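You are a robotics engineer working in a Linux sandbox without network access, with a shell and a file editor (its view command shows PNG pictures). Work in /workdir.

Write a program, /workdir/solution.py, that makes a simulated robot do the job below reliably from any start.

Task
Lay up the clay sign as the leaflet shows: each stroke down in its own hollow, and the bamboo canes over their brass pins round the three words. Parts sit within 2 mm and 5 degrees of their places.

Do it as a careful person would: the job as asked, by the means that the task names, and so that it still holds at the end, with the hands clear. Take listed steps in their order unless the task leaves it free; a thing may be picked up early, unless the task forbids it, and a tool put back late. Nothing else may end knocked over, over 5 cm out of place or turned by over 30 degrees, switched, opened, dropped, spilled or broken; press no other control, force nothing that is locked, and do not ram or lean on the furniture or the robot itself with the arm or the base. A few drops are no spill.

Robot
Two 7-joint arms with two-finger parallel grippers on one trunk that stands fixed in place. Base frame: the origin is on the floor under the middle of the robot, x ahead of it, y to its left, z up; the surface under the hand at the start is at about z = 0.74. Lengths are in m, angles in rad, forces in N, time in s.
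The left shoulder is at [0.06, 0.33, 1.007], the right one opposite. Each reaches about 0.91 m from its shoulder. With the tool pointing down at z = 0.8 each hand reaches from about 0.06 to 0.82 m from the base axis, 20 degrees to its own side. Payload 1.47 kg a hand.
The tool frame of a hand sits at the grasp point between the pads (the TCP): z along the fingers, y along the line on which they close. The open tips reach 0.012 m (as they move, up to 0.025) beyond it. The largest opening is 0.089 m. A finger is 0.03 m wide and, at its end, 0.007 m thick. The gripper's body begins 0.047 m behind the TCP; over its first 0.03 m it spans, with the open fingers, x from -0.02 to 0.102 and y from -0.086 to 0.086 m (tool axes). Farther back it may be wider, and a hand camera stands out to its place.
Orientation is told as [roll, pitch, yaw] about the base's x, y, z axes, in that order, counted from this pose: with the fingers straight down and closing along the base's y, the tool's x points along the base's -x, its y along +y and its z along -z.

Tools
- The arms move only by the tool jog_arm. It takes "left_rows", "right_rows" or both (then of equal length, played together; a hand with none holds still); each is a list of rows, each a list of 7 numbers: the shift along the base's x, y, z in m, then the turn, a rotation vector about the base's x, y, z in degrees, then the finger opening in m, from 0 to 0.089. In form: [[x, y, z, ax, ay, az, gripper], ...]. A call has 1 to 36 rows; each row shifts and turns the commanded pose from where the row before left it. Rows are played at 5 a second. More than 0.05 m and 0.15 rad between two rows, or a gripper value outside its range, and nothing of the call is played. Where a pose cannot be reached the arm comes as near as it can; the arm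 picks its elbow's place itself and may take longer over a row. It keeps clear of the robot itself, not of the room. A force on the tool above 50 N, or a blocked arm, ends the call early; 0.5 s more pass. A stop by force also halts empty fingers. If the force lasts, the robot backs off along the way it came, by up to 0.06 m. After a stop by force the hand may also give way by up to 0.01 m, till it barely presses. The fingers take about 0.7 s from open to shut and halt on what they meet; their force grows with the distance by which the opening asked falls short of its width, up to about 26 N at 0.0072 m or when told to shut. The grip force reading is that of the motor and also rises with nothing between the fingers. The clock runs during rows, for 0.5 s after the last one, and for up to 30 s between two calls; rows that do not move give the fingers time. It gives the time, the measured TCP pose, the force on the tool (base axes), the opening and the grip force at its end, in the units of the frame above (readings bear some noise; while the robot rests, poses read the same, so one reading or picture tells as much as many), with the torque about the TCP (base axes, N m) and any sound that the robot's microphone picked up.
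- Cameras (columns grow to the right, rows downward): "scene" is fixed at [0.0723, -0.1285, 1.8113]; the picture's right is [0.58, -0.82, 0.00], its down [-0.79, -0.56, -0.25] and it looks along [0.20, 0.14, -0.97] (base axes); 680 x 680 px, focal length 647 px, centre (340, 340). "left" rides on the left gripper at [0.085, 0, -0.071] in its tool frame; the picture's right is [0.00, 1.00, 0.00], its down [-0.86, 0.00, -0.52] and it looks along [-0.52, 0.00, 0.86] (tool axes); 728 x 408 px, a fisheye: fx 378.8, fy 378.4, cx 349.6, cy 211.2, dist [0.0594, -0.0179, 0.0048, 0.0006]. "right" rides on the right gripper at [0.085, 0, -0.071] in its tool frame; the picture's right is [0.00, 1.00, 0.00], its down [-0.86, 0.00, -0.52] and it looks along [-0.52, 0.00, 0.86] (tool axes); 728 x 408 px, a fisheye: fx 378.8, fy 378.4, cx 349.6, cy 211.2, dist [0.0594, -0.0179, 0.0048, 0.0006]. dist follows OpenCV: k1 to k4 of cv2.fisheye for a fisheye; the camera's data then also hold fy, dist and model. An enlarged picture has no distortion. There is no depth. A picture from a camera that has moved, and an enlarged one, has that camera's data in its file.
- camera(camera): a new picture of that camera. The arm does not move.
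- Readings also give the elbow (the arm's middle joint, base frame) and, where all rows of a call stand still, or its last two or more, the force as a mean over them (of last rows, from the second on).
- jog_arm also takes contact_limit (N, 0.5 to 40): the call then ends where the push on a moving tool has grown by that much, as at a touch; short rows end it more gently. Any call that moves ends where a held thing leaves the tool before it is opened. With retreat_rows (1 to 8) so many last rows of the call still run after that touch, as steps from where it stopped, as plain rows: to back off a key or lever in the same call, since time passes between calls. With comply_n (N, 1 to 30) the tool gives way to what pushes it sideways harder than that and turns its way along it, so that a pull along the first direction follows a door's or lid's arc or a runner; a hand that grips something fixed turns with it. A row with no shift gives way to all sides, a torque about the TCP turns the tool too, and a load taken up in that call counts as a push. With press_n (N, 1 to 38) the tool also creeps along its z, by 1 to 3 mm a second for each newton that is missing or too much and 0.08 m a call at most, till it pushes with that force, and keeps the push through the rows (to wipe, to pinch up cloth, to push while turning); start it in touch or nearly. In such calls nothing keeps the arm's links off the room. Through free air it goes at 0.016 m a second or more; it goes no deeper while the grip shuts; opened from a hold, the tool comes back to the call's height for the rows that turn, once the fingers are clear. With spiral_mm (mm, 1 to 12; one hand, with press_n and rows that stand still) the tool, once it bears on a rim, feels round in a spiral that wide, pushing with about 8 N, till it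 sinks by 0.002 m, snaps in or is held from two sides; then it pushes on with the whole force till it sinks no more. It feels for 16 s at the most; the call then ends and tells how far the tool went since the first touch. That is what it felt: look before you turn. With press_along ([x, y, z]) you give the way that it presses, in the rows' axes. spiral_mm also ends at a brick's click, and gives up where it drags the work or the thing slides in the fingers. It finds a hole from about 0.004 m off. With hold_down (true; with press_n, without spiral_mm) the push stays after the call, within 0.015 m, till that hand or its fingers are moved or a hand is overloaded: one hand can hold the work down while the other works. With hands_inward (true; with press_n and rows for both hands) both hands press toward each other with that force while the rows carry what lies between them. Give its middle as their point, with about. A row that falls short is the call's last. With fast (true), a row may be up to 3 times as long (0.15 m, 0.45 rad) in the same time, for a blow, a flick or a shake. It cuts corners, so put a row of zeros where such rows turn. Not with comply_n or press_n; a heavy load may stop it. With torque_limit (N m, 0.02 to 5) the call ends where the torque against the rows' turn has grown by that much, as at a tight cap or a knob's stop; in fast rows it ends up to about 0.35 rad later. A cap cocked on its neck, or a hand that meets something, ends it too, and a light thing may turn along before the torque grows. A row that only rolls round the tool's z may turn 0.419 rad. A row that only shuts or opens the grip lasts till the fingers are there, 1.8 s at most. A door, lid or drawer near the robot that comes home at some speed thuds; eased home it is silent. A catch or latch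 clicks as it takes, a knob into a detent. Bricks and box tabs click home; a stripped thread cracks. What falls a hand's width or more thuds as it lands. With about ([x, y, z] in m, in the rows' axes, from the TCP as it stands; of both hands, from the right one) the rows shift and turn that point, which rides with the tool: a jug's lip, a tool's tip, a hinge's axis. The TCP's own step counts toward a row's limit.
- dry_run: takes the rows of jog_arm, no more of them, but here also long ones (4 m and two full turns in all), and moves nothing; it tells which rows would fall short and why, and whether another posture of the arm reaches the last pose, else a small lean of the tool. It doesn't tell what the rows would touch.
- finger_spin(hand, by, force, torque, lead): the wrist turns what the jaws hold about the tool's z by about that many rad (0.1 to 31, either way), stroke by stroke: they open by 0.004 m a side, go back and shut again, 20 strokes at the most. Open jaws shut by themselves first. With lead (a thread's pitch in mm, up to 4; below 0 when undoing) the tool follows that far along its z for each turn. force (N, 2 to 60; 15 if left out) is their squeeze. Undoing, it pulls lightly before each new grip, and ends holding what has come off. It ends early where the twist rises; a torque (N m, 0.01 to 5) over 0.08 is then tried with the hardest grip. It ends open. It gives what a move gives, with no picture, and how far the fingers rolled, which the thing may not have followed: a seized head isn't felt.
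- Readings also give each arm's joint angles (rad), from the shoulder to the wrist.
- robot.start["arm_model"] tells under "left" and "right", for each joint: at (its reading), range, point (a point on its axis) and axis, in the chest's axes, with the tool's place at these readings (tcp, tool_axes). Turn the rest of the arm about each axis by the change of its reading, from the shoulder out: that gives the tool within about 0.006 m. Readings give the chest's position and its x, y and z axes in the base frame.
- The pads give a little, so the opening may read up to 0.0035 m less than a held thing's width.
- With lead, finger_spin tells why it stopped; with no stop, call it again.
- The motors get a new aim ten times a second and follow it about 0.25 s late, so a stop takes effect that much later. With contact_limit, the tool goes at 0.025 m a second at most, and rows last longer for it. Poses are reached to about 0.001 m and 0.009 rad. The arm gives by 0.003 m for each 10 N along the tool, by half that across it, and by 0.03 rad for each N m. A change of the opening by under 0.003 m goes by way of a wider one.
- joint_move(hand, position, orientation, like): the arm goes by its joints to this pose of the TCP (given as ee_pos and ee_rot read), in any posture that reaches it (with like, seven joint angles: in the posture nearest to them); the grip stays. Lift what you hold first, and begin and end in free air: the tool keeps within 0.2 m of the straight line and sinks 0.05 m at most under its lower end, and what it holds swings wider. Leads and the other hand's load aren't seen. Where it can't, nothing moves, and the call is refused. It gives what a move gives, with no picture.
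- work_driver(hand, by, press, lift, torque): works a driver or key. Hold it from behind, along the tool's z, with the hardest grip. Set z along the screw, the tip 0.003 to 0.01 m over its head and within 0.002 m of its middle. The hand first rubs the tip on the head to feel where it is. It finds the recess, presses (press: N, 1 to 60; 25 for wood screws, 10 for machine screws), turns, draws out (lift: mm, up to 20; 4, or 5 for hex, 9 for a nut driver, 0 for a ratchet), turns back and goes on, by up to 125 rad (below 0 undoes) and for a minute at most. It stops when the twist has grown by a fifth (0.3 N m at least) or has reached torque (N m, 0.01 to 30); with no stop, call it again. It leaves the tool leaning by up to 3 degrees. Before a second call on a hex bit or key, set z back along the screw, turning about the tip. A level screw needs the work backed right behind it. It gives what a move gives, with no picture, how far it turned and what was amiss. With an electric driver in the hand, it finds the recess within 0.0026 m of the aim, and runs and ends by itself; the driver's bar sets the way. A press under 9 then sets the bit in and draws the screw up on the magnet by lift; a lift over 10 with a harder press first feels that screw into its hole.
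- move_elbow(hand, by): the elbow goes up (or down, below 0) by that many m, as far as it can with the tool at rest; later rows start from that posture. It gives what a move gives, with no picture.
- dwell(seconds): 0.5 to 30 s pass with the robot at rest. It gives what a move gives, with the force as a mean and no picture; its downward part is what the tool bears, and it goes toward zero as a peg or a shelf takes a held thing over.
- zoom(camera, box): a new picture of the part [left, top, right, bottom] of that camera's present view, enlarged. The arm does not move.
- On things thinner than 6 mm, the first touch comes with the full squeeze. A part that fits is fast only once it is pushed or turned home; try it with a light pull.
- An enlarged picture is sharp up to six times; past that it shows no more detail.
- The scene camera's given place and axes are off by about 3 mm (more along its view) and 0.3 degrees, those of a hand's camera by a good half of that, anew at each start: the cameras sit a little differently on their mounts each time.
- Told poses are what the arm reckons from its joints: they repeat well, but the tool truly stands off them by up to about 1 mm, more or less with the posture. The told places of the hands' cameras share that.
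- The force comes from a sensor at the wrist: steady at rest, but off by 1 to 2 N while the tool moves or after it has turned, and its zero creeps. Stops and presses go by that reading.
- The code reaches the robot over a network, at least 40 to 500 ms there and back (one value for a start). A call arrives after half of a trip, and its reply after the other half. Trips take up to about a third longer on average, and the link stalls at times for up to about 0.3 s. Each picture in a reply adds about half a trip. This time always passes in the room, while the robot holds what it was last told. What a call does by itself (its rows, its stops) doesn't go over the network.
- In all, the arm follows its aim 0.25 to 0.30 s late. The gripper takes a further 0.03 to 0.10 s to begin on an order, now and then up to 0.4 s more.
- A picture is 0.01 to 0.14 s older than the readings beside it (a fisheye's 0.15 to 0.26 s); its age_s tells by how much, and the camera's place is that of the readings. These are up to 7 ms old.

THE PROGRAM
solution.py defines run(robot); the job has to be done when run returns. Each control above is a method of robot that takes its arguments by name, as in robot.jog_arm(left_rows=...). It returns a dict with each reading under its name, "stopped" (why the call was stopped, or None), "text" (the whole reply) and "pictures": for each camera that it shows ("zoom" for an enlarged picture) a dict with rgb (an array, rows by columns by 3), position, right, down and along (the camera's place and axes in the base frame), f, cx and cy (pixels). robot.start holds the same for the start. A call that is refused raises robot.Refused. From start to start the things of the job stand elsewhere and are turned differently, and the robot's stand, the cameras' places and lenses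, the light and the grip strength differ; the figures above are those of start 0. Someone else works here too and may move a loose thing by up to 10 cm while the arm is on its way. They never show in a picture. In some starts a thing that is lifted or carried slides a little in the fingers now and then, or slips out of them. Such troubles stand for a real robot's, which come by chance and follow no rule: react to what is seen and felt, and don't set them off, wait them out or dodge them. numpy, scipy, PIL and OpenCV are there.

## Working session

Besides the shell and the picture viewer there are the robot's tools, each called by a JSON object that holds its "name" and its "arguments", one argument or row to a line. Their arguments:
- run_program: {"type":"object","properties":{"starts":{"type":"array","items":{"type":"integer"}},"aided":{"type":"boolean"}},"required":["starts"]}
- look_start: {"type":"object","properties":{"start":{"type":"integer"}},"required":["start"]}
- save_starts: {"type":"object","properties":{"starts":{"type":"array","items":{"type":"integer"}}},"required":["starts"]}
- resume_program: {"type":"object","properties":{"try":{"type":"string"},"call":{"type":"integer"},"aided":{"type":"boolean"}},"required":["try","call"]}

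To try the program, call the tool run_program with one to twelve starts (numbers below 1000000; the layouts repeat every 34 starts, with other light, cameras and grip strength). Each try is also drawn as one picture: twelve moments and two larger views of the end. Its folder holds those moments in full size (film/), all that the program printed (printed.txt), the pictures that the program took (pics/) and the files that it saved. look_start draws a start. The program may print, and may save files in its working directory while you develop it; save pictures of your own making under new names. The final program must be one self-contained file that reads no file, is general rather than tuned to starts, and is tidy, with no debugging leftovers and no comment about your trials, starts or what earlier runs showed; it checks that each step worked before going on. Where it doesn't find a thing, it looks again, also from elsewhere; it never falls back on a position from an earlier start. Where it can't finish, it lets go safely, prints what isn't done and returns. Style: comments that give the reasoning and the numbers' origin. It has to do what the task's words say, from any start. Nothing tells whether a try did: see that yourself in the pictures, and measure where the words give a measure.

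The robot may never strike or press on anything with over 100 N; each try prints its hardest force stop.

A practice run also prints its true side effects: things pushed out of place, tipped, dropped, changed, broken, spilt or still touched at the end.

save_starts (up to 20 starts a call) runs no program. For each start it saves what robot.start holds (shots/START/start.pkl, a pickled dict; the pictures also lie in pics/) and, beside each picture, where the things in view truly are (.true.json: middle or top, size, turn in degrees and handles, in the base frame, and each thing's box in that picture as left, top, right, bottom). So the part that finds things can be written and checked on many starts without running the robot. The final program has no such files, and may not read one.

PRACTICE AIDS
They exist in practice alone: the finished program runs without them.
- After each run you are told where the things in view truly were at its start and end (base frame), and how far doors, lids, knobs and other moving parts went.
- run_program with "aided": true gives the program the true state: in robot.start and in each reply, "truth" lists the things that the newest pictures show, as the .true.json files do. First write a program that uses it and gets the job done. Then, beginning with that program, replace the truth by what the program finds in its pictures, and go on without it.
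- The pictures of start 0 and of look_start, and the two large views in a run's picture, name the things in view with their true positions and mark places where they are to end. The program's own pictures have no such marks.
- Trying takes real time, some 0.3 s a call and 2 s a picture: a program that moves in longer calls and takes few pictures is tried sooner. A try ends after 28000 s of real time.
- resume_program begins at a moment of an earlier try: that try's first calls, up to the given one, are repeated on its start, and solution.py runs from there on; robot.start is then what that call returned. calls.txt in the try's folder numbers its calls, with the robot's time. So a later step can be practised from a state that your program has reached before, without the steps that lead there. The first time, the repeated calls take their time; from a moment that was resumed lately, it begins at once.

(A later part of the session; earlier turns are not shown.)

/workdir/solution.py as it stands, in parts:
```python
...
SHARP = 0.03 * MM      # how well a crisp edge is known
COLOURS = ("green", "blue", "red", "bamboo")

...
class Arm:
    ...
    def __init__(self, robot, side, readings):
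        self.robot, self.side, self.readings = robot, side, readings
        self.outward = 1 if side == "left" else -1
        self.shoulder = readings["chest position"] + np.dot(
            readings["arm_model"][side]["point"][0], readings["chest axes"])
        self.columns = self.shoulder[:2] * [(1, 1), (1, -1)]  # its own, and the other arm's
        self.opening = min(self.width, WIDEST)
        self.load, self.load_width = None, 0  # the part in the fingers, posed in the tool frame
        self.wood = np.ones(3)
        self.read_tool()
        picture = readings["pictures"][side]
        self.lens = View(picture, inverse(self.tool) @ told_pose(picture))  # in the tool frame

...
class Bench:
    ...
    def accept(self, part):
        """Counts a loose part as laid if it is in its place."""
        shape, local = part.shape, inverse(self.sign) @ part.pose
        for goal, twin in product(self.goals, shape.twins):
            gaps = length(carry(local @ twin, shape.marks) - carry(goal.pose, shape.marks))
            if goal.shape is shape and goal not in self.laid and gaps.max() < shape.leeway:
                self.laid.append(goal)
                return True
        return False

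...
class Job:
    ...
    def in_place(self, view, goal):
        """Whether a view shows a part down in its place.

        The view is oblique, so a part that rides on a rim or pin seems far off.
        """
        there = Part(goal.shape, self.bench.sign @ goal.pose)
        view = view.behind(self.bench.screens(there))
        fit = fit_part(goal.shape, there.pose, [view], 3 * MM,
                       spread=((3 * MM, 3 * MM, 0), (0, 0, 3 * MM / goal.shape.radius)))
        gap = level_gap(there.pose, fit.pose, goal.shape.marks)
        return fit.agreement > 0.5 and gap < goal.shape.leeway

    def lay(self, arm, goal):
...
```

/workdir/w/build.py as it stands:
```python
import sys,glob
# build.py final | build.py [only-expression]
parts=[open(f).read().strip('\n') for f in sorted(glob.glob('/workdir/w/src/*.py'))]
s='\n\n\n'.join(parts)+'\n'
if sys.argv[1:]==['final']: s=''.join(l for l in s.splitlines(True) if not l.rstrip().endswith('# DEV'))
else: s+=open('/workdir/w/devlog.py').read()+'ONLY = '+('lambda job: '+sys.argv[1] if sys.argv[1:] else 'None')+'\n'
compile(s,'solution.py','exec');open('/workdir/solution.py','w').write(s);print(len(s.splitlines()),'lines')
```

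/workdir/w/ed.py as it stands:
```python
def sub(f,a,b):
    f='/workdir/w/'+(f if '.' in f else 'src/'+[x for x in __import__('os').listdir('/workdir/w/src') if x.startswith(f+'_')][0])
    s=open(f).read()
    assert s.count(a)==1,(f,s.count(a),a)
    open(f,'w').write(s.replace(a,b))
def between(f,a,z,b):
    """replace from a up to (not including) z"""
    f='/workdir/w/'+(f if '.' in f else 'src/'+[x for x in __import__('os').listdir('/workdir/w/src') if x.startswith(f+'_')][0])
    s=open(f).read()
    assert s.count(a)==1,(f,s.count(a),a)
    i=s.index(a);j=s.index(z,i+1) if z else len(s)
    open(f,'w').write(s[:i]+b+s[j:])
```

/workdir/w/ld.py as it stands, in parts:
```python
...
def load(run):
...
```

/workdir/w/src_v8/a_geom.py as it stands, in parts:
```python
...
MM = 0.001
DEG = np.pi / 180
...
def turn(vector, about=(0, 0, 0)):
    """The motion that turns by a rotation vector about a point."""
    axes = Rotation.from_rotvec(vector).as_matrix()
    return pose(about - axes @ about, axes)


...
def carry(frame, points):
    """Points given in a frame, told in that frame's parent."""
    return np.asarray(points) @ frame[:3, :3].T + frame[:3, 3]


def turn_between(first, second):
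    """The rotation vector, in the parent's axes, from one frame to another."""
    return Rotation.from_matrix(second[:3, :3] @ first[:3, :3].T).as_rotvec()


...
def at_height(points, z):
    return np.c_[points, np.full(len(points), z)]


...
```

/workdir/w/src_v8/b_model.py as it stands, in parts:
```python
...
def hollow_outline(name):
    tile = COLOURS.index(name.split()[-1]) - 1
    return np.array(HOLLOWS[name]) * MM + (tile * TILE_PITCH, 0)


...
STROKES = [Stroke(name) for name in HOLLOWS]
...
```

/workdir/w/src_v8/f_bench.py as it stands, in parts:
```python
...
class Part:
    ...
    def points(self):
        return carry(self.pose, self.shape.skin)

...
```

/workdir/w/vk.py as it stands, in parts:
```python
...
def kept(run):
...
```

{"name": "run_program", "arguments": {
  "starts": [813557,803235,842378,902458,543565,59490,613076,865684,342819,153977,398582,467015]
}}

```text
start 813557: the program ran to its end; ended at 707 s after 376 calls; force stops 0; side effects: none; picture: runs/025_start813557/film.png
truly, at the start (base frame, m): three-square sign middle [0.525, 0.11, 0.756], turned -90.0 degrees; long straight green stroke middle [0.296, 0.508, 0.753], turned 70.0 degrees; angled green stroke middle [0.517, 0.497, 0.753], turned 43.0 degrees; short straight green stroke middle [0.408, 0.34, 0.753], turned -101.0 degrees; hooked blue stroke middle [0.506, -0.28, 0.754], turned -176.0 degrees; angled blue stroke middle [0.555, 0.346, 0.753], turned 86.0 degrees; short blue stroke middle [0.533, -0.13, 0.754], turned 176.0 degrees; curved blue stroke middle [0.764, 0.389, 0.747], turned 145.0 degrees; drop red stroke middle [0.47, -0.118, 0.754], turned -51.0 degrees; short red stroke middle [0.308, 0.342, 0.753], turned -140.0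 degrees; long curved red stroke middle [0.377, -0.296, 0.751], turned -69.0 degrees; curved red stroke middle [0.354, -0.16, 0.754], turned -131.0 degrees; short bamboo cane middle [0.316, 0.416, 0.753], turned 164.0 degrees; short bamboo cane middle [0.404, 0.255, 0.753], turned 105.0 degrees; short bamboo cane middle [0.416, -0.126, 0.754], turned -91.0 degrees; short bamboo cane middle [0.307, -0.205, 0.754], turned -90.0 degrees
truly, at the end (base frame, m): three-square sign middle [0.528, 0.11, 0.756], turned -90.0 degrees; long straight green stroke middle [0.537, 0.237, 0.76], turned 90.0 degrees; angled green stroke middle [0.515, 0.244, 0.76], turned -90.0 degrees; short straight green stroke middle [0.515, 0.201, 0.76], turned -90.0 degrees; hooked blue stroke middle [0.527, 0.115, 0.76], turned -89.0 degrees; angled blue stroke middle [0.525, 0.136, 0.76], turned -89.0 degrees; short blue stroke middle [0.55, 0.084, 0.76], turned -89.0 degrees; curved blue stroke middle [0.514, 0.082, 0.76], turned -89.0 degrees; drop red stroke middle [0.538, 0.013, 0.76], turned -89.0 degrees; short red stroke middle [0.548, -0.046, 0.76], turned -90.0 degrees; long curved red stroke middle [0.53, 0.002, 0.76], turned -89.0 degrees; curved red stroke middle [0.506, -0.042, 0.76], turned -89.0 degrees; short bamboo cane middle [0.529, -0.079, 0.76], turned -180.0 degrees; short bamboo cane middle [0.527, 0.3, 0.76], turned -180.0 degrees; short bamboo cane middle [0.527, 0.173, 0.76], turned 0.0 degrees; short bamboo cane middle [0.528, 0.048, 0.76], turned 0.0 degrees
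The sign is laid up.

start 803235: the program ran to its end; ended at 680 s after 408 calls; force stops 0; side effects: none; picture: runs/025_start803235/film.png
truly, at the start (base frame, m): three-square sign middle [0.475, 0.11, 0.756], turned -90.0 degrees; long straight green stroke middle [0.551, 0.5, 0.753], turned -102.0 degrees; angled green stroke middle [0.628, 0.416, 0.747], turned 35.0 degrees; short straight green stroke middle [0.478, 0.399, 0.753], turned -93.0 degrees; hooked blue stroke middle [0.459, -0.272, 0.753], turned -20.0 degrees; angled blue stroke middle [0.264, 0.467, 0.753], turned 82.0 degrees; short blue stroke middle [0.301, -0.123, 0.753], turned 160.0 degrees; curved blue stroke middle [0.412, 0.491, 0.753], turned -80.0 degrees; drop red stroke middle [0.236, -0.277, 0.753], turned 174.0 degrees; short red stroke middle [0.416, 0.371, 0.753], turned 161.0 degrees; long curved red stroke middle [0.53, -0.169, 0.753], turned -125.0 degrees; curved red stroke middle [0.356, 0.019, 0.753], turned 100.0 degrees; short bamboo cane middle [0.36, 0.255, 0.753], turned -90.0 degrees; short bamboo cane middle [0.36, 0.11, 0.753], turned -90.0 degrees; short bamboo cane middle [0.356, -0.128, 0.753], turned -88.0 degrees; short bamboo cane middle [0.294, -0.208, 0.753], turned -90.0 degrees
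truly, at the end (base frame, m): three-square sign middle [0.476, 0.11, 0.756], turned -90.0 degrees; long straight green stroke middle [0.485, 0.237, 0.76], turned -90.0 degrees; angled green stroke middle [0.464, 0.243, 0.76], turned -90.0 degrees; short straight green stroke middle [0.463, 0.201, 0.76], turned -90.0 degrees; hooked blue stroke middle [0.475, 0.115, 0.76], turned -90.0 degrees; angled blue stroke middle [0.474, 0.136, 0.76], turned -90.0 degrees; short blue stroke middle [0.498, 0.084, 0.76], turned -90.0 degrees; curved blue stroke middle [0.462, 0.081, 0.76], turned -90.0 degrees; drop red stroke middle [0.486, 0.014, 0.76], turned -90.0 degrees; short red stroke middle [0.496, -0.046, 0.761], turned -90.0 degrees; long curved red stroke middle [0.478, 0.003, 0.76], turned -90.0 degrees; curved red stroke middle [0.453, -0.041, 0.761], turned -91.0 degrees; short bamboo cane middle [0.476, 0.3, 0.76], turned 180.0 degrees; short bamboo cane middle [0.477, 0.173, 0.76], turned 0.0 degrees; short bamboo cane middle [0.476, 0.047, 0.76], turned 0.0 degrees; short bamboo cane middle [0.476, -0.078, 0.761], turned -180.0 degrees
The sign is laid up.

start 842378: the program ran to its end; ended at 661 s after 412 calls; force stops 0; side effects: none; picture: runs/025_start842378/film.png
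truly, at the start (base frame, m): three-square sign middle [0.475, 0.16, 0.756], turned -90.0 degrees; long straight green stroke middle [0.421, 0.459, 0.753], turned 46.0 degrees; angled green stroke middle [0.656, 0.545, 0.747], turned -34.0 degrees; short straight green stroke middle [0.368, 0.554, 0.753], turned 9.0 degrees; hooked blue stroke middle [0.352, -0.237, 0.753], turned 24.0 degrees; angled blue stroke middle [0.337, 0.481, 0.753], turned -107.0 degrees; short blue stroke middle [0.335, -0.096, 0.753], turned 58.0 degrees; curved blue stroke middle [0.487, 0.49, 0.753], turned -86.0 degrees; drop red stroke middle [0.515, -0.079, 0.753], turned 1.0 degrees; short red stroke middle [0.257, 0.469, 0.753], turned -10.0 degrees; long curved red stroke middle [0.435, -0.133, 0.753], turned -8.0 degrees; curved red stroke middle [0.423, -0.231, 0.753], turned -79.0 degrees; short bamboo cane middle [0.231, 0.248, 0.752], turned 107.0 degrees; short bamboo cane middle [0.36, 0.16, 0.753], turned -90.0 degrees; short bamboo cane middle [0.36, 0.015, 0.753], turned -90.0 degrees; short bamboo cane middle [0.256, -0.215, 0.753], turned -125.0 degrees
truly, at the end (base frame, m): three-square sign middle [0.475, 0.16, 0.756], turned -90.0 degrees; long straight green stroke middle [0.485, 0.286, 0.76], turned -90.0 degrees; angled green stroke middle [0.463, 0.293, 0.76], turned -90.0 degrees; short straight green stroke middle [0.463, 0.251, 0.76], turned -90.0 degrees; hooked blue stroke middle [0.474, 0.164, 0.76], turned -90.0 degrees; angled blue stroke middle [0.474, 0.186, 0.76], turned -91.0 degrees; short blue stroke middle [0.498, 0.133, 0.76], turned -90.0 degrees; curved blue stroke middle [0.461, 0.131, 0.76], turned -89.0 degrees; drop red stroke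 middle [0.486, 0.063, 0.761], turned -90.0 degrees; short red stroke middle [0.495, 0.003, 0.761], turned -90.0 degrees; long curved red stroke middle [0.477, 0.052, 0.761], turned -90.0 degrees; curved red stroke middle [0.452, 0.008, 0.761], turned -90.0 degrees; short bamboo cane middle [0.476, 0.097, 0.761], turned -180.0 degrees; short bamboo cane middle [0.475, 0.349, 0.76], turned 0.0 degrees; short bamboo cane middle [0.476, 0.223, 0.76], turned 0.0 degrees; short bamboo cane middle [0.475, -0.029, 0.761], turned 180.0 degrees
curved blue stroke: it isn't where it was; looking again
The sign is laid up.

start 902458: the program ran to its end; ended at 627 s after 392 calls; force stops 0; side effects: none; picture: runs/025_start902458/film.png
truly, at the start (base frame, m): three-square sign middle [0.575, 0.11, 0.756], turned -90.0 degrees; long straight green stroke middle [0.575, 0.45, 0.753], turned -164.0 degrees; angled green stroke middle [0.55, 0.357, 0.753], turned -171.0 degrees; short straight green stroke middle [0.658, 0.382, 0.753], turned 26.0 degrees; hooked blue stroke middle [0.47, -0.218, 0.754], turned -116.0 degrees; angled blue stroke middle [0.463, 0.455, 0.753], turned -33.0 degrees; short blue stroke middle [0.412, -0.113, 0.754], turned -83.0 degrees; curved blue stroke middle [0.761, 0.466, 0.747], turned 165.0 degrees; drop red stroke middle [0.321, -0.037, 0.747], turned -107.0 degrees; short red stroke middle [0.366, 0.387, 0.753], turned 106.0 degrees; long curved red stroke middle [0.63, -0.169, 0.754], turned -125.0 degrees; curved red stroke middle [0.537, -0.132, 0.754], turned -171.0 degrees; short bamboo cane middle [0.46, 0.255, 0.753], turned -90.0 degrees; short bamboo cane middle [0.46, 0.11, 0.754], turned -90.0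 degrees; short bamboo cane middle [0.46, -0.035, 0.754], turned -90.0 degrees; short bamboo cane middle [0.357, -0.205, 0.754], turned -90.0 degrees
truly, at the end (base frame, m): three-square sign middle [0.575, 0.109, 0.756], turned -90.0 degrees; long straight green stroke middle [0.586, 0.235, 0.76], turned 91.0 degrees; angled green stroke middle [0.564, 0.242, 0.76], turned -90.0 degrees; short straight green stroke middle [0.563, 0.2, 0.76], turned 90.0 degrees; hooked blue stroke middle [0.574, 0.114, 0.76], turned -91.0 degrees; angled blue stroke middle [0.573, 0.135, 0.76], turned -91.0 degrees; short blue stroke middle [0.597, 0.083, 0.76], turned -90.0 degrees; curved blue stroke middle [0.56, 0.08, 0.76], turned -89.0 degrees; drop red stroke middle [0.585, 0.012, 0.76], turned -86.0 degrees; short red stroke middle [0.594, -0.048, 0.761], turned -91.0 degrees; long curved red stroke middle [0.577, 0.001, 0.76], turned -90.0 degrees; curved red stroke middle [0.551, -0.042, 0.761], turned -90.0 degrees; short bamboo cane middle [0.576, 0.298, 0.76], turned 180.0 degrees; short bamboo cane middle [0.576, 0.172, 0.76], turned 0.0 degrees; short bamboo cane middle [0.575, 0.046, 0.76], turned 0.0 degrees; short bamboo cane middle [0.575, -0.08, 0.761], turned 0.0 degrees
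The sign is laid up.

start 543565: the program ran to its end; ended at 607 s after 371 calls; force stops 0; side effects: none; picture: runs/025_start543565/film.png
truly, at the start (base frame, m): three-square sign middle [0.475, 0.11, 0.756], turned -90.0 degrees; long straight green stroke middle [0.463, 0.464, 0.753], turned 92.0 degrees; angled green stroke middle [0.395, 0.374, 0.753], turned -104.0 degrees; short straight green stroke middle [0.531, 0.363, 0.753], turned -114.0 degrees; hooked blue stroke middle [0.438, -0.306, 0.75], turned 81.0 degrees; angled blue stroke middle [0.559, 0.474, 0.753], turned 86.0 degrees; short blue stroke middle [0.476, -0.24, 0.754], turned 82.0 degrees; curved blue stroke middle [0.267, 0.452, 0.753], turned 103.0 degrees; drop red stroke middle [0.365, -0.067, 0.754], turned -84.0 degrees; short red stroke middle [0.463, 0.415, 0.753], turned 166.0 degrees; long curved red stroke middle [0.53, -0.169, 0.754], turned -125.0 degrees; curved red stroke middle [0.353, -0.319, 0.747], turned -144.0 degrees; short bamboo cane middle [0.36, 0.255, 0.753], turned -90.0 degrees; short bamboo cane middle [0.36, 0.11, 0.753], turned -90.0 degrees; short bamboo cane middle [0.349, -0.131, 0.754], turned -15.0 degrees; short bamboo cane middle [0.272, -0.247, 0.754], turned 48.0 degrees
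truly, at the end (base frame, m): three-square sign middle [0.476, 0.11, 0.756], turned -90.0 degrees; long straight green stroke middle [0.486, 0.236, 0.76], turned 90.0 degrees; angled green stroke middle [0.464, 0.244, 0.76], turned -90.0 degrees; short straight green stroke middle [0.463, 0.201, 0.76], turned 90.0 degrees; hooked blue stroke middle [0.475, 0.115, 0.76], turned -90.0 degrees; angled blue stroke middle [0.474, 0.136, 0.76], turned -90.0 degrees; short blue stroke middle [0.498, 0.084, 0.761], turned -90.0 degrees; curved blue stroke middle [0.462, 0.081, 0.761], turned -89.0 degrees; drop red stroke middle [0.486, 0.013, 0.761], turned -90.0 degrees; short red stroke middle [0.496, -0.047, 0.761], turned -90.0 degrees; long curved red stroke middle [0.478, 0.002, 0.761], turned -90.0 degrees; curved red stroke middle [0.453, -0.042, 0.761], turned -90.0 degrees; short bamboo cane middle [0.475, 0.299, 0.76], turned -180.0 degrees; short bamboo cane middle [0.476, 0.173, 0.76], turned 0.0 degrees; short bamboo cane middle [0.476, 0.047, 0.761], turned 0.0 degrees; short bamboo cane middle [0.476, -0.079, 0.761], turned 1.0 degrees
The sign is laid up.

start 59490: the program ran to its end; ended at 944 s after 514 calls; force stops 0; side effects: none; picture: runs/025_start59490/film.png
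truly, at the start (base frame, m): three-square sign middle [0.525, 0.21, 0.756], turned -90.0 degrees; long straight green stroke middle [0.383, 0.553, 0.753], turned 90.0 degrees; angled green stroke middle [0.554, 0.507, 0.753], turned -108.0 degrees; short straight green stroke middle [0.722, 0.458, 0.747], turned -49.0 degrees; hooked blue stroke middle [0.464, -0.086, 0.754], turned 87.0 degrees; angled blue stroke middle [0.299, 0.557, 0.753], turned -170.0 degrees; short blue stroke middle [0.418, -0.2, 0.751], turned -98.0 degrees; curved blue stroke middle [0.463, 0.578, 0.753], turned -137.0 degrees; drop red stroke middle [0.47, -0.205, 0.747], turned 0.0 degrees; short red stroke middle [0.399, 0.625, 0.745], turned 0.0 degrees; long curved red stroke middle [0.58, -0.069, 0.754], turned -125.0 degrees; curved red stroke middle [0.344, -0.211, 0.747], turned 176.0 degrees; short bamboo cane middle [0.276, 0.388, 0.751], turned -100.0 degrees; short bamboo cane middle [0.41, 0.21, 0.754], turned -90.0 degrees; short bamboo cane middle [0.404, -0.025, 0.754], turned 13.0 degrees; short bamboo cane middle [0.264, -0.09, 0.746], turned -98.0 degrees
truly, at the end (base frame, m): three-square sign middle [0.526, 0.21, 0.756], turned -90.0 degrees; long straight green stroke middle [0.536, 0.336, 0.76], turned 90.0 degrees; angled green stroke middle [0.514, 0.343, 0.76], turned -90.0 degrees; short straight green stroke middle [0.514, 0.301, 0.76], turned 90.0 degrees; hooked blue stroke middle [0.525, 0.215, 0.76], turned -90.0 degrees; angled blue stroke middle [0.524, 0.236, 0.76], turned -89.0 degrees; short blue stroke middle [0.548, 0.184, 0.76], turned -90.0 degrees; curved blue stroke middle [0.512, 0.181, 0.76], turned -90.0 degrees; drop red stroke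 middle [0.537, 0.113, 0.76], turned -91.0 degrees; short red stroke middle [0.546, 0.054, 0.76], turned -90.0 degrees; long curved red stroke middle [0.528, 0.102, 0.76], turned -90.0 degrees; curved red stroke middle [0.503, 0.059, 0.76], turned -90.0 degrees; short bamboo cane middle [0.526, 0.273, 0.76], turned -180.0 degrees; short bamboo cane middle [0.527, 0.399, 0.76], turned 0.0 degrees; short bamboo cane middle [0.526, 0.147, 0.76], turned 0.0 degrees; short bamboo cane middle [0.526, 0.021, 0.76], turned 0.0 degrees
short cane: it doesn't seem to lie right; looking again
short cane: it isn't where it was; looking again
short cane: it slipped out of the fingers; looking again
The sign is laid up.

start 613076: the program ran to its end; ended at 882 s after 475 calls; force stops 0; side effects: none; picture: runs/025_start613076/film.png
truly, at the start (base frame, m): three-square sign middle [0.525, 0.16, 0.756], turned -90.0 degrees; long straight green stroke middle [0.622, 0.421, 0.753], turned 98.0 degrees; angled green stroke middle [0.515, 0.474, 0.753], turned 172.0 degrees; short straight green stroke middle [0.788, 0.444, 0.747], turned 108.0 degrees; hooked blue stroke middle [0.46, -0.148, 0.753], turned 114.0 degrees; angled blue stroke middle [0.416, 0.543, 0.753], turned 91.0 degrees; short blue stroke middle [0.423, -0.255, 0.745], turned -173.0 degrees; curved blue stroke middle [0.605, 0.484, 0.753], turned 53.0 degrees; drop red stroke middle [0.507, -0.239, 0.753], turned -171.0 degrees; short red stroke middle [0.315, 0.448, 0.753], turned 31.0 degrees; long curved red stroke middle [0.58, -0.119, 0.753], turned -125.0 degrees; curved red stroke middle [0.299, -0.257, 0.75], turned 142.0 degrees; short bamboo cane middle [0.362,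 0.44, 0.753], turned -93.0 degrees; short bamboo cane middle [0.41, 0.16, 0.753], turned -90.0 degrees; short bamboo cane middle [0.41, 0.015, 0.753], turned -90.0 degrees; short bamboo cane middle [0.35, -0.225, 0.753], turned 93.0 degrees
truly, at the end (base frame, m): three-square sign middle [0.525, 0.16, 0.756], turned -90.0 degrees; long straight green stroke middle [0.535, 0.286, 0.76], turned 90.0 degrees; angled green stroke middle [0.514, 0.293, 0.76], turned -90.0 degrees; short straight green stroke middle [0.513, 0.251, 0.76], turned -90.0 degrees; hooked blue stroke middle [0.525, 0.164, 0.76], turned -90.0 degrees; angled blue stroke middle [0.523, 0.186, 0.76], turned -90.0 degrees; short blue stroke middle [0.548, 0.134, 0.76], turned -90.0 degrees; curved blue stroke middle [0.512, 0.131, 0.76], turned -90.0 degrees; drop red stroke middle [0.536, 0.063, 0.76], turned -90.0 degrees; short red stroke middle [0.545, 0.003, 0.76], turned -90.0 degrees; long curved red stroke middle [0.527, 0.052, 0.76], turned -90.0 degrees; curved red stroke middle [0.502, 0.009, 0.76], turned -90.0 degrees; short bamboo cane middle [0.525, 0.349, 0.76], turned 180.0 degrees; short bamboo cane middle [0.525, 0.223, 0.76], turned 180.0 degrees; short bamboo cane middle [0.525, 0.097, 0.76], turned 0.0 degrees; short bamboo cane middle [0.525, -0.029, 0.76], turned 1.0 degrees
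angled green stroke: the fingers missed it; looking again
hooked blue stroke: it slipped out of the fingers; looking again
short cane: it slipped out of the fingers; looking again
The sign is laid up.

start 865684: the program ran to its end; ended at 717 s after 388 calls; force stops 0; side effects: none; picture: runs/025_start865684/film.png
truly, at the start (base frame, m): three-square sign middle [0.471, 0.113, 0.756], turned -89.0 degrees; long straight green stroke middle [0.445, 0.467, 0.753], turned -175.0 degrees; angled green stroke middle [0.531, 0.405, 0.753], turned -8.0 degrees; short straight green stroke middle [0.647, 0.401, 0.747], turned 74.0 degrees; hooked blue stroke middle [0.264, -0.119, 0.753], turned -93.0 degrees; angled blue stroke middle [0.449, 0.358, 0.753], turned 165.0 degrees; short blue stroke middle [0.301, -0.312, 0.747], turned 36.0 degrees; curved blue stroke middle [0.262, 0.366, 0.753], turned 18.0 degrees; drop red stroke middle [0.337, -0.121, 0.753], turned -142.0 degrees; short red stroke middle [0.387, 0.449, 0.753], turned -5.0 degrees; long curved red stroke middle [0.439, -0.335, 0.747], turned 90.0 degrees; curved red stroke middle [0.362, -0.295, 0.751], turned 92.0 degrees; short bamboo cane middle [0.28, 0.419, 0.753], turned -167.0 degrees; short bamboo cane middle [0.356, 0.112, 0.753], turned -89.0 degrees; short bamboo cane middle [0.358, -0.033, 0.753], turned -89.0 degrees; short bamboo cane middle [0.311, -0.2, 0.753], turned -30.0 degrees
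truly, at the end (base frame, m): three-square sign middle [0.472, 0.113, 0.756], turned -89.0 degrees; long straight green stroke middle [0.48, 0.239, 0.76], turned 91.0 degrees; angled green stroke middle [0.459, 0.246, 0.76], turned -90.0 degrees; short straight green stroke middle [0.459, 0.204, 0.76], turned 90.0 degrees; hooked blue stroke middle [0.471, 0.118, 0.76], turned -89.0 degrees; angled blue stroke middle [0.47, 0.139, 0.76], turned -90.0 degrees; short blue stroke middle [0.494, 0.087, 0.761], turned -89.0 degrees; curved blue stroke middle [0.458, 0.084, 0.761], turned -89.0 degrees; drop red stroke middle [0.484, 0.017, 0.761], turned -89.0 degrees; short red stroke middle [0.494, -0.044, 0.761], turned -90.0 degrees; long curved red stroke middle [0.476, 0.005, 0.761], turned -89.0 degrees; curved red stroke middle [0.451, -0.039, 0.761], turned -90.0 degrees; short bamboo cane middle [0.474, -0.076, 0.761], turned -179.0 degrees; short bamboo cane middle [0.47, 0.302, 0.76], turned 0.0 degrees; short bamboo cane middle [0.472, 0.176, 0.76], turned 1.0 degrees; short bamboo cane middle [0.473, 0.05, 0.761], turned 1.0 degrees
The sign is laid up.

start 342819: the program ran to its end; ended at 767 s after 390 calls; force stops 0; side effects: none; picture: runs/025_start342819/film.png
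truly, at the start (base frame, m): three-square sign middle [0.525, 0.16, 0.756], turned -90.0 degrees; long straight green stroke middle [0.646, 0.42, 0.75], turned 47.0 degrees; angled green stroke middle [0.561, 0.501, 0.753], turned -3.0 degrees; short straight green stroke middle [0.353, 0.432, 0.753], turned 163.0 degrees; hooked blue stroke middle [0.419, -0.16, 0.754], turned 74.0 degrees; angled blue stroke middle [0.304, 0.518, 0.753], turned 172.0 degrees; short blue stroke middle [0.561, -0.202, 0.754], turned -102.0 degrees; curved blue stroke middle [0.687, 0.506, 0.747], turned -81.0 degrees; drop red stroke middle [0.327, -0.15, 0.754], turned -155.0 degrees; short red stroke middle [0.294, 0.434, 0.753], turned -109.0 degrees; long curved red stroke middle [0.502, -0.117, 0.754], turned -176.0 degrees; curved red stroke middle [0.486, -0.235, 0.754], turned 88.0 degrees; short bamboo cane middle [0.41, 0.564, 0.753], turned -33.0 degrees; short bamboo cane middle [0.41, 0.16, 0.753], turned -90.0 degrees; short bamboo cane middle [0.406, -0.027, 0.753], turned -108.0 degrees; short bamboo cane middle [0.324, -0.232, 0.754], turned 69.0 degrees
truly, at the end (base frame, m): three-square sign middle [0.526, 0.16, 0.756], turned -90.0 degrees; long straight green stroke middle [0.536, 0.286, 0.76], turned -90.0 degrees; angled green stroke middle [0.514, 0.293, 0.76], turned -90.0 degrees; short straight green stroke middle [0.513, 0.251, 0.76], turned 90.0 degrees; hooked blue stroke middle [0.525, 0.165, 0.76], turned -90.0 degrees; angled blue stroke middle [0.524, 0.186, 0.76], turned -90.0 degrees; short blue stroke middle [0.548, 0.134, 0.76], turned -90.0 degrees; curved blue stroke middle [0.512, 0.132, 0.76], turned -90.0 degrees; drop red stroke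 middle [0.536, 0.063, 0.76], turned -90.0 degrees; short red stroke middle [0.545, 0.004, 0.76], turned -90.0 degrees; long curved red stroke middle [0.528, 0.052, 0.76], turned -90.0 degrees; curved red stroke middle [0.503, 0.009, 0.76], turned -90.0 degrees; short bamboo cane middle [0.526, -0.029, 0.76], turned -180.0 degrees; short bamboo cane middle [0.526, 0.349, 0.76], turned 0.0 degrees; short bamboo cane middle [0.526, 0.223, 0.76], turned 0.0 degrees; short bamboo cane middle [0.526, 0.097, 0.76], turned 0.0 degrees
long cane: stopped in row 5 (left hand): the held thing left the tool; the commanded pose is now the measured one; looking again
The sign is laid up.

start 153977: the program ran to its end; ended at 658 s after 395 calls; force stops 0; side effects: none; picture: runs/025_start153977/film.png
truly, at the start (base frame, m): three-square sign middle [0.575, 0.11, 0.756], turned -90.0 degrees; long straight green stroke middle [0.493, 0.464, 0.753], turned -70.0 degrees; angled green stroke middle [0.545, 0.39, 0.753], turned -57.0 degrees; short straight green stroke middle [0.347, 0.366, 0.753], turned -101.0 degrees; hooked blue stroke middle [0.362, -0.225, 0.753], turned -161.0 degrees; angled blue stroke middle [0.355, 0.454, 0.753], turned -38.0 degrees; short blue stroke middle [0.465, -0.128, 0.753], turned 146.0 degrees; curved blue stroke middle [0.728, 0.371, 0.747], turned 42.0 degrees; drop red stroke middle [0.456, -0.176, 0.753], turned 50.0 degrees; short red stroke middle [0.421, 0.481, 0.753], turned -128.0 degrees; long curved red stroke middle [0.63, -0.17, 0.753], turned -125.0 degrees; curved red stroke middle [0.509, -0.188, 0.753], turned -49.0 degrees; short bamboo cane middle [0.46, 0.255, 0.753], turned -90.0 degrees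; short bamboo cane middle [0.46, 0.11, 0.753], turned -90.0 degrees; short bamboo cane middle [0.46, -0.035, 0.753], turned -90.0 degrees; short bamboo cane middle [0.487, -0.289, 0.753], turned -10.0 degrees
truly, at the end (base frame, m): three-square sign middle [0.575, 0.109, 0.756], turned -90.0 degrees; long straight green stroke middle [0.585, 0.236, 0.76], turned -90.0 degrees; angled green stroke middle [0.563, 0.243, 0.76], turned -90.0 degrees; short straight green stroke middle [0.563, 0.201, 0.76], turned -90.0 degrees; hooked blue stroke middle [0.573, 0.114, 0.76], turned -90.0 degrees; angled blue stroke middle [0.573, 0.135, 0.76], turned -90.0 degrees; short blue stroke middle [0.597, 0.083, 0.76], turned -89.0 degrees; curved blue stroke middle [0.561, 0.081, 0.76], turned -91.0 degrees; drop red stroke middle [0.585, 0.013, 0.76], turned -90.0 degrees; short red stroke middle [0.594, -0.047, 0.76], turned -90.0 degrees; long curved red stroke middle [0.576, 0.001, 0.76], turned -90.0 degrees; curved red stroke middle [0.551, -0.043, 0.76], turned -90.0 degrees; short bamboo cane middle [0.575, 0.299, 0.76], turned 180.0 degrees; short bamboo cane middle [0.575, 0.173, 0.76], turned 0.0 degrees; short bamboo cane middle [0.574, 0.046, 0.76], turned 0.0 degrees; short bamboo cane middle [0.573, -0.08, 0.761], turned -1.0 degrees
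The sign is laid up.

start 398582: the program ran to its end; ended at 695 s after 387 calls; force stops 0; side effects: none; picture: runs/025_start398582/film.png
truly, at the start (base frame, m): three-square sign middle [0.475, 0.11, 0.756], turned -90.0 degrees; long straight green stroke middle [0.321, 0.448, 0.753], turned -16.0 degrees; angled green stroke middle [0.594, 0.472, 0.75], turned -37.0 degrees; short straight green stroke middle [0.639, 0.384, 0.747], turned 139.0 degrees; hooked blue stroke middle [0.36, -0.166, 0.754], turned -94.0 degrees; angled blue stroke middle [0.426, 0.37, 0.753], turned 22.0 degrees; short blue stroke middle [0.468, -0.27, 0.754], turned 13.0 degrees; curved blue stroke middle [0.515, 0.42, 0.753], turned 108.0 degrees; drop red stroke middle [0.265, -0.252, 0.754], turned 124.0 degrees; short red stroke middle [0.395, 0.478, 0.753], turned 106.0 degrees; long curved red stroke middle [0.388, -0.241, 0.754], turned 41.0 degrees; curved red stroke middle [0.282, -0.309, 0.747], turned -112.0 degrees; short bamboo cane middle [0.36, 0.255, 0.753], turned -90.0 degrees; short bamboo cane middle [0.36, 0.11, 0.753], turned -90.0 degrees; short bamboo cane middle [0.36, -0.035, 0.754], turned -90.0 degrees; short bamboo cane middle [0.262, -0.166, 0.754], turned 130.0 degrees
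truly, at the end (base frame, m): three-square sign middle [0.476, 0.11, 0.756], turned -90.0 degrees; long straight green stroke middle [0.485, 0.236, 0.76], turned -90.0 degrees; angled green stroke middle [0.464, 0.243, 0.76], turned -90.0 degrees; short straight green stroke middle [0.463, 0.201, 0.76], turned 90.0 degrees; hooked blue stroke middle [0.475, 0.115, 0.76], turned -90.0 degrees; angled blue stroke middle [0.474, 0.136, 0.76], turned -90.0 degrees; short blue stroke middle [0.498, 0.084, 0.76], turned -90.0 degrees; curved blue stroke middle [0.462, 0.081, 0.76], turned -91.0 degrees; drop red stroke middle [0.487, 0.013, 0.76], turned -90.0 degrees; short red stroke middle [0.496, -0.047, 0.761], turned -90.0 degrees; long curved red stroke middle [0.478, 0.002, 0.76], turned -90.0 degrees; curved red stroke middle [0.453, -0.042, 0.761], turned -89.0 degrees; short bamboo cane middle [0.475, 0.299, 0.76], turned -180.0 degrees; short bamboo cane middle [0.476, 0.173, 0.76], turned 0.0 degrees; short bamboo cane middle [0.476, 0.047, 0.76], turned 0.0 degrees; short bamboo cane middle [0.476, -0.079, 0.761], turned 180.0 degrees
The sign is laid up.

start 467015: the program ran to its end; ended at 731 s after 448 calls; force stops 0; side effects: none; picture: runs/025_start467015/film.png
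truly, at the start (base frame, m): three-square sign middle [0.575, 0.11, 0.756], turned -90.0 degrees; long straight green stroke middle [0.493, 0.464, 0.753], turned -70.0 degrees; angled green stroke middle [0.545, 0.39, 0.753], turned -57.0 degrees; short straight green stroke middle [0.347, 0.366, 0.753], turned -101.0 degrees; hooked blue stroke middle [0.362, -0.225, 0.754], turned -161.0 degrees; angled blue stroke middle [0.355, 0.454, 0.753], turned -37.0 degrees; short blue stroke middle [0.465, -0.128, 0.754], turned 146.0 degrees; curved blue stroke middle [0.728, 0.371, 0.747], turned 42.0 degrees; drop red stroke middle [0.456, -0.176, 0.754], turned 50.0 degrees; short red stroke middle [0.421, 0.481, 0.753], turned -127.0 degrees; long curved red stroke middle [0.63, -0.169, 0.754], turned -125.0 degrees; curved red stroke middle [0.509, -0.188, 0.754], turned -49.0 degrees; short bamboo cane middle [0.46, 0.255, 0.753], turned -90.0 degrees; short bamboo cane middle [0.46, 0.11, 0.753], turned -90.0 degrees; short bamboo cane middle [0.46, -0.035, 0.754], turned -90.0 degrees; short bamboo cane middle [0.487, -0.289, 0.754], turned -10.0 degrees
truly, at the end (base frame, m): three-square sign middle [0.574, 0.109, 0.756], turned -90.0 degrees; long straight green stroke middle [0.585, 0.235, 0.76], turned -90.0 degrees; angled green stroke middle [0.563, 0.242, 0.76], turned -91.0 degrees; short straight green stroke middle [0.562, 0.2, 0.76], turned -90.0 degrees; hooked blue stroke middle [0.573, 0.114, 0.76], turned -90.0 degrees; angled blue stroke middle [0.573, 0.135, 0.76], turned -91.0 degrees; short blue stroke middle [0.597, 0.083, 0.76], turned -89.0 degrees; curved blue stroke middle [0.56, 0.081, 0.76], turned -90.0 degrees; drop red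 stroke middle [0.584, 0.013, 0.76], turned -90.0 degrees; short red stroke middle [0.593, -0.048, 0.76], turned -90.0 degrees; long curved red stroke middle [0.576, 0.001, 0.76], turned -90.0 degrees; curved red stroke middle [0.551, -0.042, 0.76], turned -90.0 degrees; short bamboo cane middle [0.575, 0.298, 0.76], turned 180.0 degrees; short bamboo cane middle [0.575, 0.172, 0.76], turned 0.0 degrees; short bamboo cane middle [0.574, 0.046, 0.76], turned 0.0 degrees; short bamboo cane middle [0.573, -0.08, 0.76], turned 0.0 degrees
hooked blue stroke: it isn't where it was; looking again
curved blue stroke: it isn't where it was; looking again
The sign is laid up.
```

```bash
cd /workdir/w; export OMP_NUM_THREADS=1 OPENBLAS_NUM_THREADS=1; python fin.py 025; cat > t52.py <<'E'
from vk import *
from collections import defaultdict
D=defaultdict(list)
for d in sorted(glob.glob('/workdir/runs/02[124]_*')):
    K=pickle.load(open(d+'/kept.pkl','rb'));seen=defaultdict(list)
    for k in K:
        if k['tag']=='seated' and 'cane' not in k['shape']:
            seen[k['shape']].append(turn_between(k['prior'],k['pose'])[2]/DEG)
    for s,v in seen.items(): D[s].append((v[0],v[-1]))
for s,v in D.items():
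    v=np.array(v);print(f'{s:22} close {v[:,0].mean():.1f} sd {v[:,0].std():.1f} max {abs(v[:,0]).max():.1f}   wide {v[:,1].mean():.1f} sd {v[:,1].std():.1f} max {abs(v[:,1]).max():.1f}')
print(np.round(D['drop red stroke'],1).T)
# how far can each turn in its hollow
for sh in STROKES:
    H=np.float32((hollow_outline(sh.name[:-7])-sh.homes[0][:2,3])/MM)
    P=sh.points[:,:2]/MM;P=np.unique(P.round(2),axis=0)
    def fits(a):
        Q=carry(turn(a*DEG*Z),at_height(P,0))[:,:2]
        from scipy.optimize import minimize
        f=lambda t:-min(cv2.pointPolygonTest(H,(float(q[0]+t[0]),float(q[1]+t[1])),True) for q in Q)
        return minimize(f,[.1,.1],method='Nelder-Mead',options=dict(xatol=.02,fatol=.005,initial_simplex=[[0,0],[.5,0],[0,.5]])).fun<0
    if sh.radius<0.025: print(sh.name,round(sh.radius/MM),[max(a for a in range(0,14) if a==0 or fits(s*a)) for s in (1,-1)])
E
python t52.py
```

```text
angled green stroke    close 0.1 sd 0.3 max 0.6   wide -0.1 sd 0.2 max 0.6
long green stroke      close -0.1 sd 0.2 max 0.5   wide -0.1 sd 0.3 max 0.7
short green stroke     close -0.1 sd 0.3 max 0.8   wide -0.6 sd 0.3 max 1.2
angled blue stroke     close -0.4 sd 0.4 max 1.6   wide -0.0 sd 0.7 max 1.7
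hooked blue stroke     close -0.1 sd 0.4 max 0.9   wide -0.2 sd 0.1 max 0.4
curved blue stroke     close 0.1 sd 1.2 max 5.7   wide -1.3 sd 1.1 max 3.3
short blue stroke      close -0.2 sd 0.7 max 2.1   wide 1.0 sd 1.7 max 5.4
long red stroke        close 0.1 sd 0.4 max 0.8   wide 0.2 sd 0.2 max 0.8
curved red stroke      close -0.0 sd 0.2 max 0.6   wide 0.0 sd 0.4 max 0.9
short red stroke       close -0.2 sd 0.5 max 1.7   wide -0.1 sd 0.4 max 1.6
drop red stroke        close 0.2 sd 0.6 max 1.8   wide 0.3 sd 0.7 max 2.1
[[ 0.3  1.2  0.1  0.1  0.9  0.2 -0.4  0.7 -0.2 -0.4 -0.3  0.2  0.1 -0.5  1.8  0.2  0.7 -1.5 -0.3 -0.7  0.6  0.1 -0.1  0.2  0.2 -0.2  0.7 -0.  -0.1  0.8  1.   0.   0.2 -0.  -0.2  1.1]
 [ 0.6 -0.1  0.3 -1.2  1.3  0.   1.   0.2  0.4  0.2 -0.3  0.4  0.1 -0.4  1.3  0.1  0.8 -1.  -0.5 -0.9  1.2  1.6  0.2  0.2  0.8  2.1 -0.3  0.4  0.1  0.7  1.2 -0.3  0.1 -0.2  0.7  1. ]]
curved blue stroke 24 [2, 2]
short blue stroke 16 [3, 3]
short red stroke 21 [2, 2]
drop red stroke 11 [6, 6]
```

View /workdir/w/m.png

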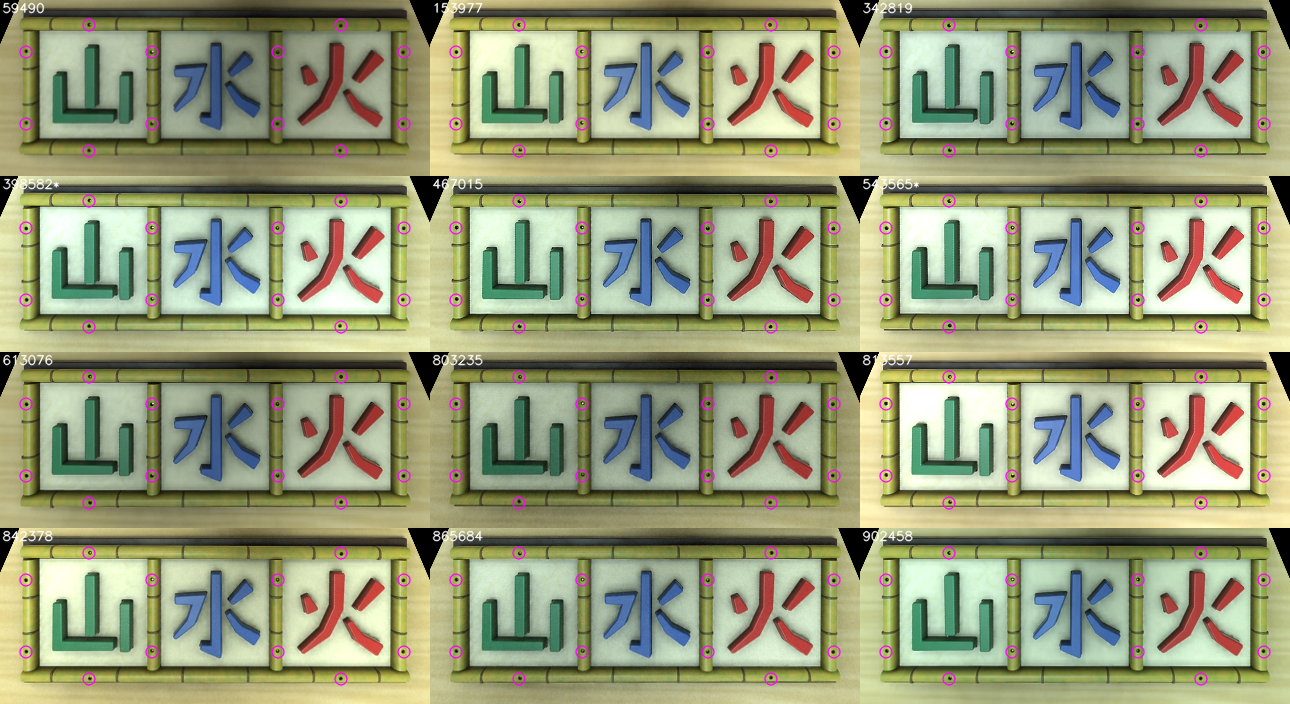

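```bash
cd /workdir/w; cat > e53.py <<'E'
from ed import *
sub('b','''COLOURS = (''','''ASKEW = 3.5 * DEG      # the task's 5 degrees less what a picture may misjudge
COLOURS = (''')
sub('f','''            if goal.shape is shape and goal not in self.laid and gaps.max() < shape.leeway:
''','''            if (goal.shape is shape and goal not in self.laid and gaps.max() < shape.leeway
                    and abs(turn_between(goal.pose, local @ twin)[2]) < ASKEW):
''')
sub('h','''        return fit.agreement > 0.5 and gap < goal.shape.leeway
''','''        return (fit.agreement > 0.5 and gap < goal.shape.leeway
                and abs(turn_between(there.pose, fit.pose)[2]) < ASKEW)
''')
sub('h','''        The view is oblique, so a part that rides on a rim or pin seems far off.
''','''        The view is oblique, so a part that rides on a rim or pin seems far off.
        The smallest stroke has play enough to be down and yet 6 degrees askew.
''')
E
python e53.py && python build.py && cat >> ../solution.py <<'E'


_run = run
def run(robot):
    import pickle
    start = dict(robot.start)
    start.setdefault("arm_model", ARM)
    start["pictures"] = {s: robot.camera(camera=s)["pictures"][s] for s in ("left", "right")}
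    class R:
        def __getattr__(s, k): return start if k == "start" else getattr(robot, k)
    _run(R())
E
python - <<'E'
import pickle,json
st=pickle.load(open('/workdir/shots/1/start.pkl','rb'))
open('/workdir/solution.py','a').write('ARM = '+repr(json.loads(json.dumps(st['arm_model'],default=lambda a:a.tolist())))+'\n')
E
tail -2 ../runs/025_start902458/calls.txt
```

```text
2194 lines
391 622.4 s zoom
392 627.4 s jog_arm
```

{"name": "resume_program", "arguments": {
  "try": "025_start902458",
  "call": 391
}}

```text
start 902458: the program crashed; ended at 710 s after 52 calls; force stops 0; side effects: none; picture: runs/026_start902458/film.png
truly, at the start (base frame, m): three-square sign middle [0.575, 0.11, 0.756], turned -90.0 degrees; long straight green stroke middle [0.575, 0.45, 0.753], turned -164.0 degrees; angled green stroke middle [0.55, 0.357, 0.753], turned -171.0 degrees; short straight green stroke middle [0.658, 0.382, 0.753], turned 26.0 degrees; hooked blue stroke middle [0.47, -0.218, 0.754], turned -116.0 degrees; angled blue stroke middle [0.463, 0.455, 0.753], turned -33.0 degrees; short blue stroke middle [0.412, -0.113, 0.754], turned -83.0 degrees; curved blue stroke middle [0.761, 0.466, 0.747], turned 165.0 degrees; drop red stroke middle [0.321, -0.037, 0.747], turned -107.0 degrees; short red stroke middle [0.366, 0.387, 0.753], turned 106.0 degrees; long curved red stroke middle [0.63, -0.169, 0.754], turned -125.0 degrees; curved red stroke middle [0.537, -0.132, 0.754], turned -171.0 degrees; short bamboo cane middle [0.46, 0.255, 0.753], turned -90.0 degrees; short bamboo cane middle [0.46, 0.11, 0.754], turned -90.0 degrees; short bamboo cane middle [0.46, -0.035, 0.754], turned -90.0 degrees; short bamboo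 cane middle [0.357, -0.205, 0.754], turned -90.0 degrees
truly, at the end (base frame, m): three-square sign middle [0.575, 0.109, 0.756], turned -90.0 degrees; long straight green stroke middle [0.586, 0.235, 0.76], turned 91.0 degrees; angled green stroke middle [0.564, 0.242, 0.76], turned -90.0 degrees; short straight green stroke middle [0.563, 0.2, 0.76], turned 90.0 degrees; hooked blue stroke middle [0.574, 0.114, 0.76], turned -91.0 degrees; angled blue stroke middle [0.573, 0.135, 0.76], turned -91.0 degrees; short blue stroke middle [0.597, 0.083, 0.76], turned -90.0 degrees; curved blue stroke middle [0.56, 0.08, 0.76], turned -89.0 degrees; drop red stroke middle [0.585, 0.012, 0.76], turned -86.0 degrees; short red stroke middle [0.594, -0.048, 0.761], turned -91.0 degrees; long curved red stroke middle [0.577, 0.001, 0.76], turned -90.0 degrees; curved red stroke middle [0.551, -0.042, 0.761], turned -90.0 degrees; short bamboo cane middle [0.576, 0.298, 0.76], turned 180.0 degrees; short bamboo cane middle [0.576, 0.172, 0.76], turned 0.0 degrees; short bamboo cane middle [0.575, 0.046, 0.76], turned 0.0 degrees; short bamboo cane middle [0.575, -0.08, 0.761], turned 0.0 degrees
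The right camera keeps its told place: its fingers can't be made out.
Stopped: the sign is not to be found
Traceback (most recent call last):
  File "solution.py", line 2205, in run
    _run(R())
    ~~~~^^^^^
  File "solution.py", line 2113, in run
    job.withdraw()
    ~~~~~~~~~~~~^^
  File "solution.py", line 2095, in withdraw
    self.free_hands()
    ~~~~~~~~~~~~~~~^^
  File "solution.py", line 2030, in free_hands
    low = self.bench.board + STANDOFF + 0.03 - arm.tool[2, 3]
          ^^^^^^^^^^^^^^^^
  File "solution.py", line 1125, in board
    return self.sign[2, 3] - SIGN_BASE
           ~~~~~~~~~^^^^^^
TypeError: 'NoneType' object is not subscriptable
```

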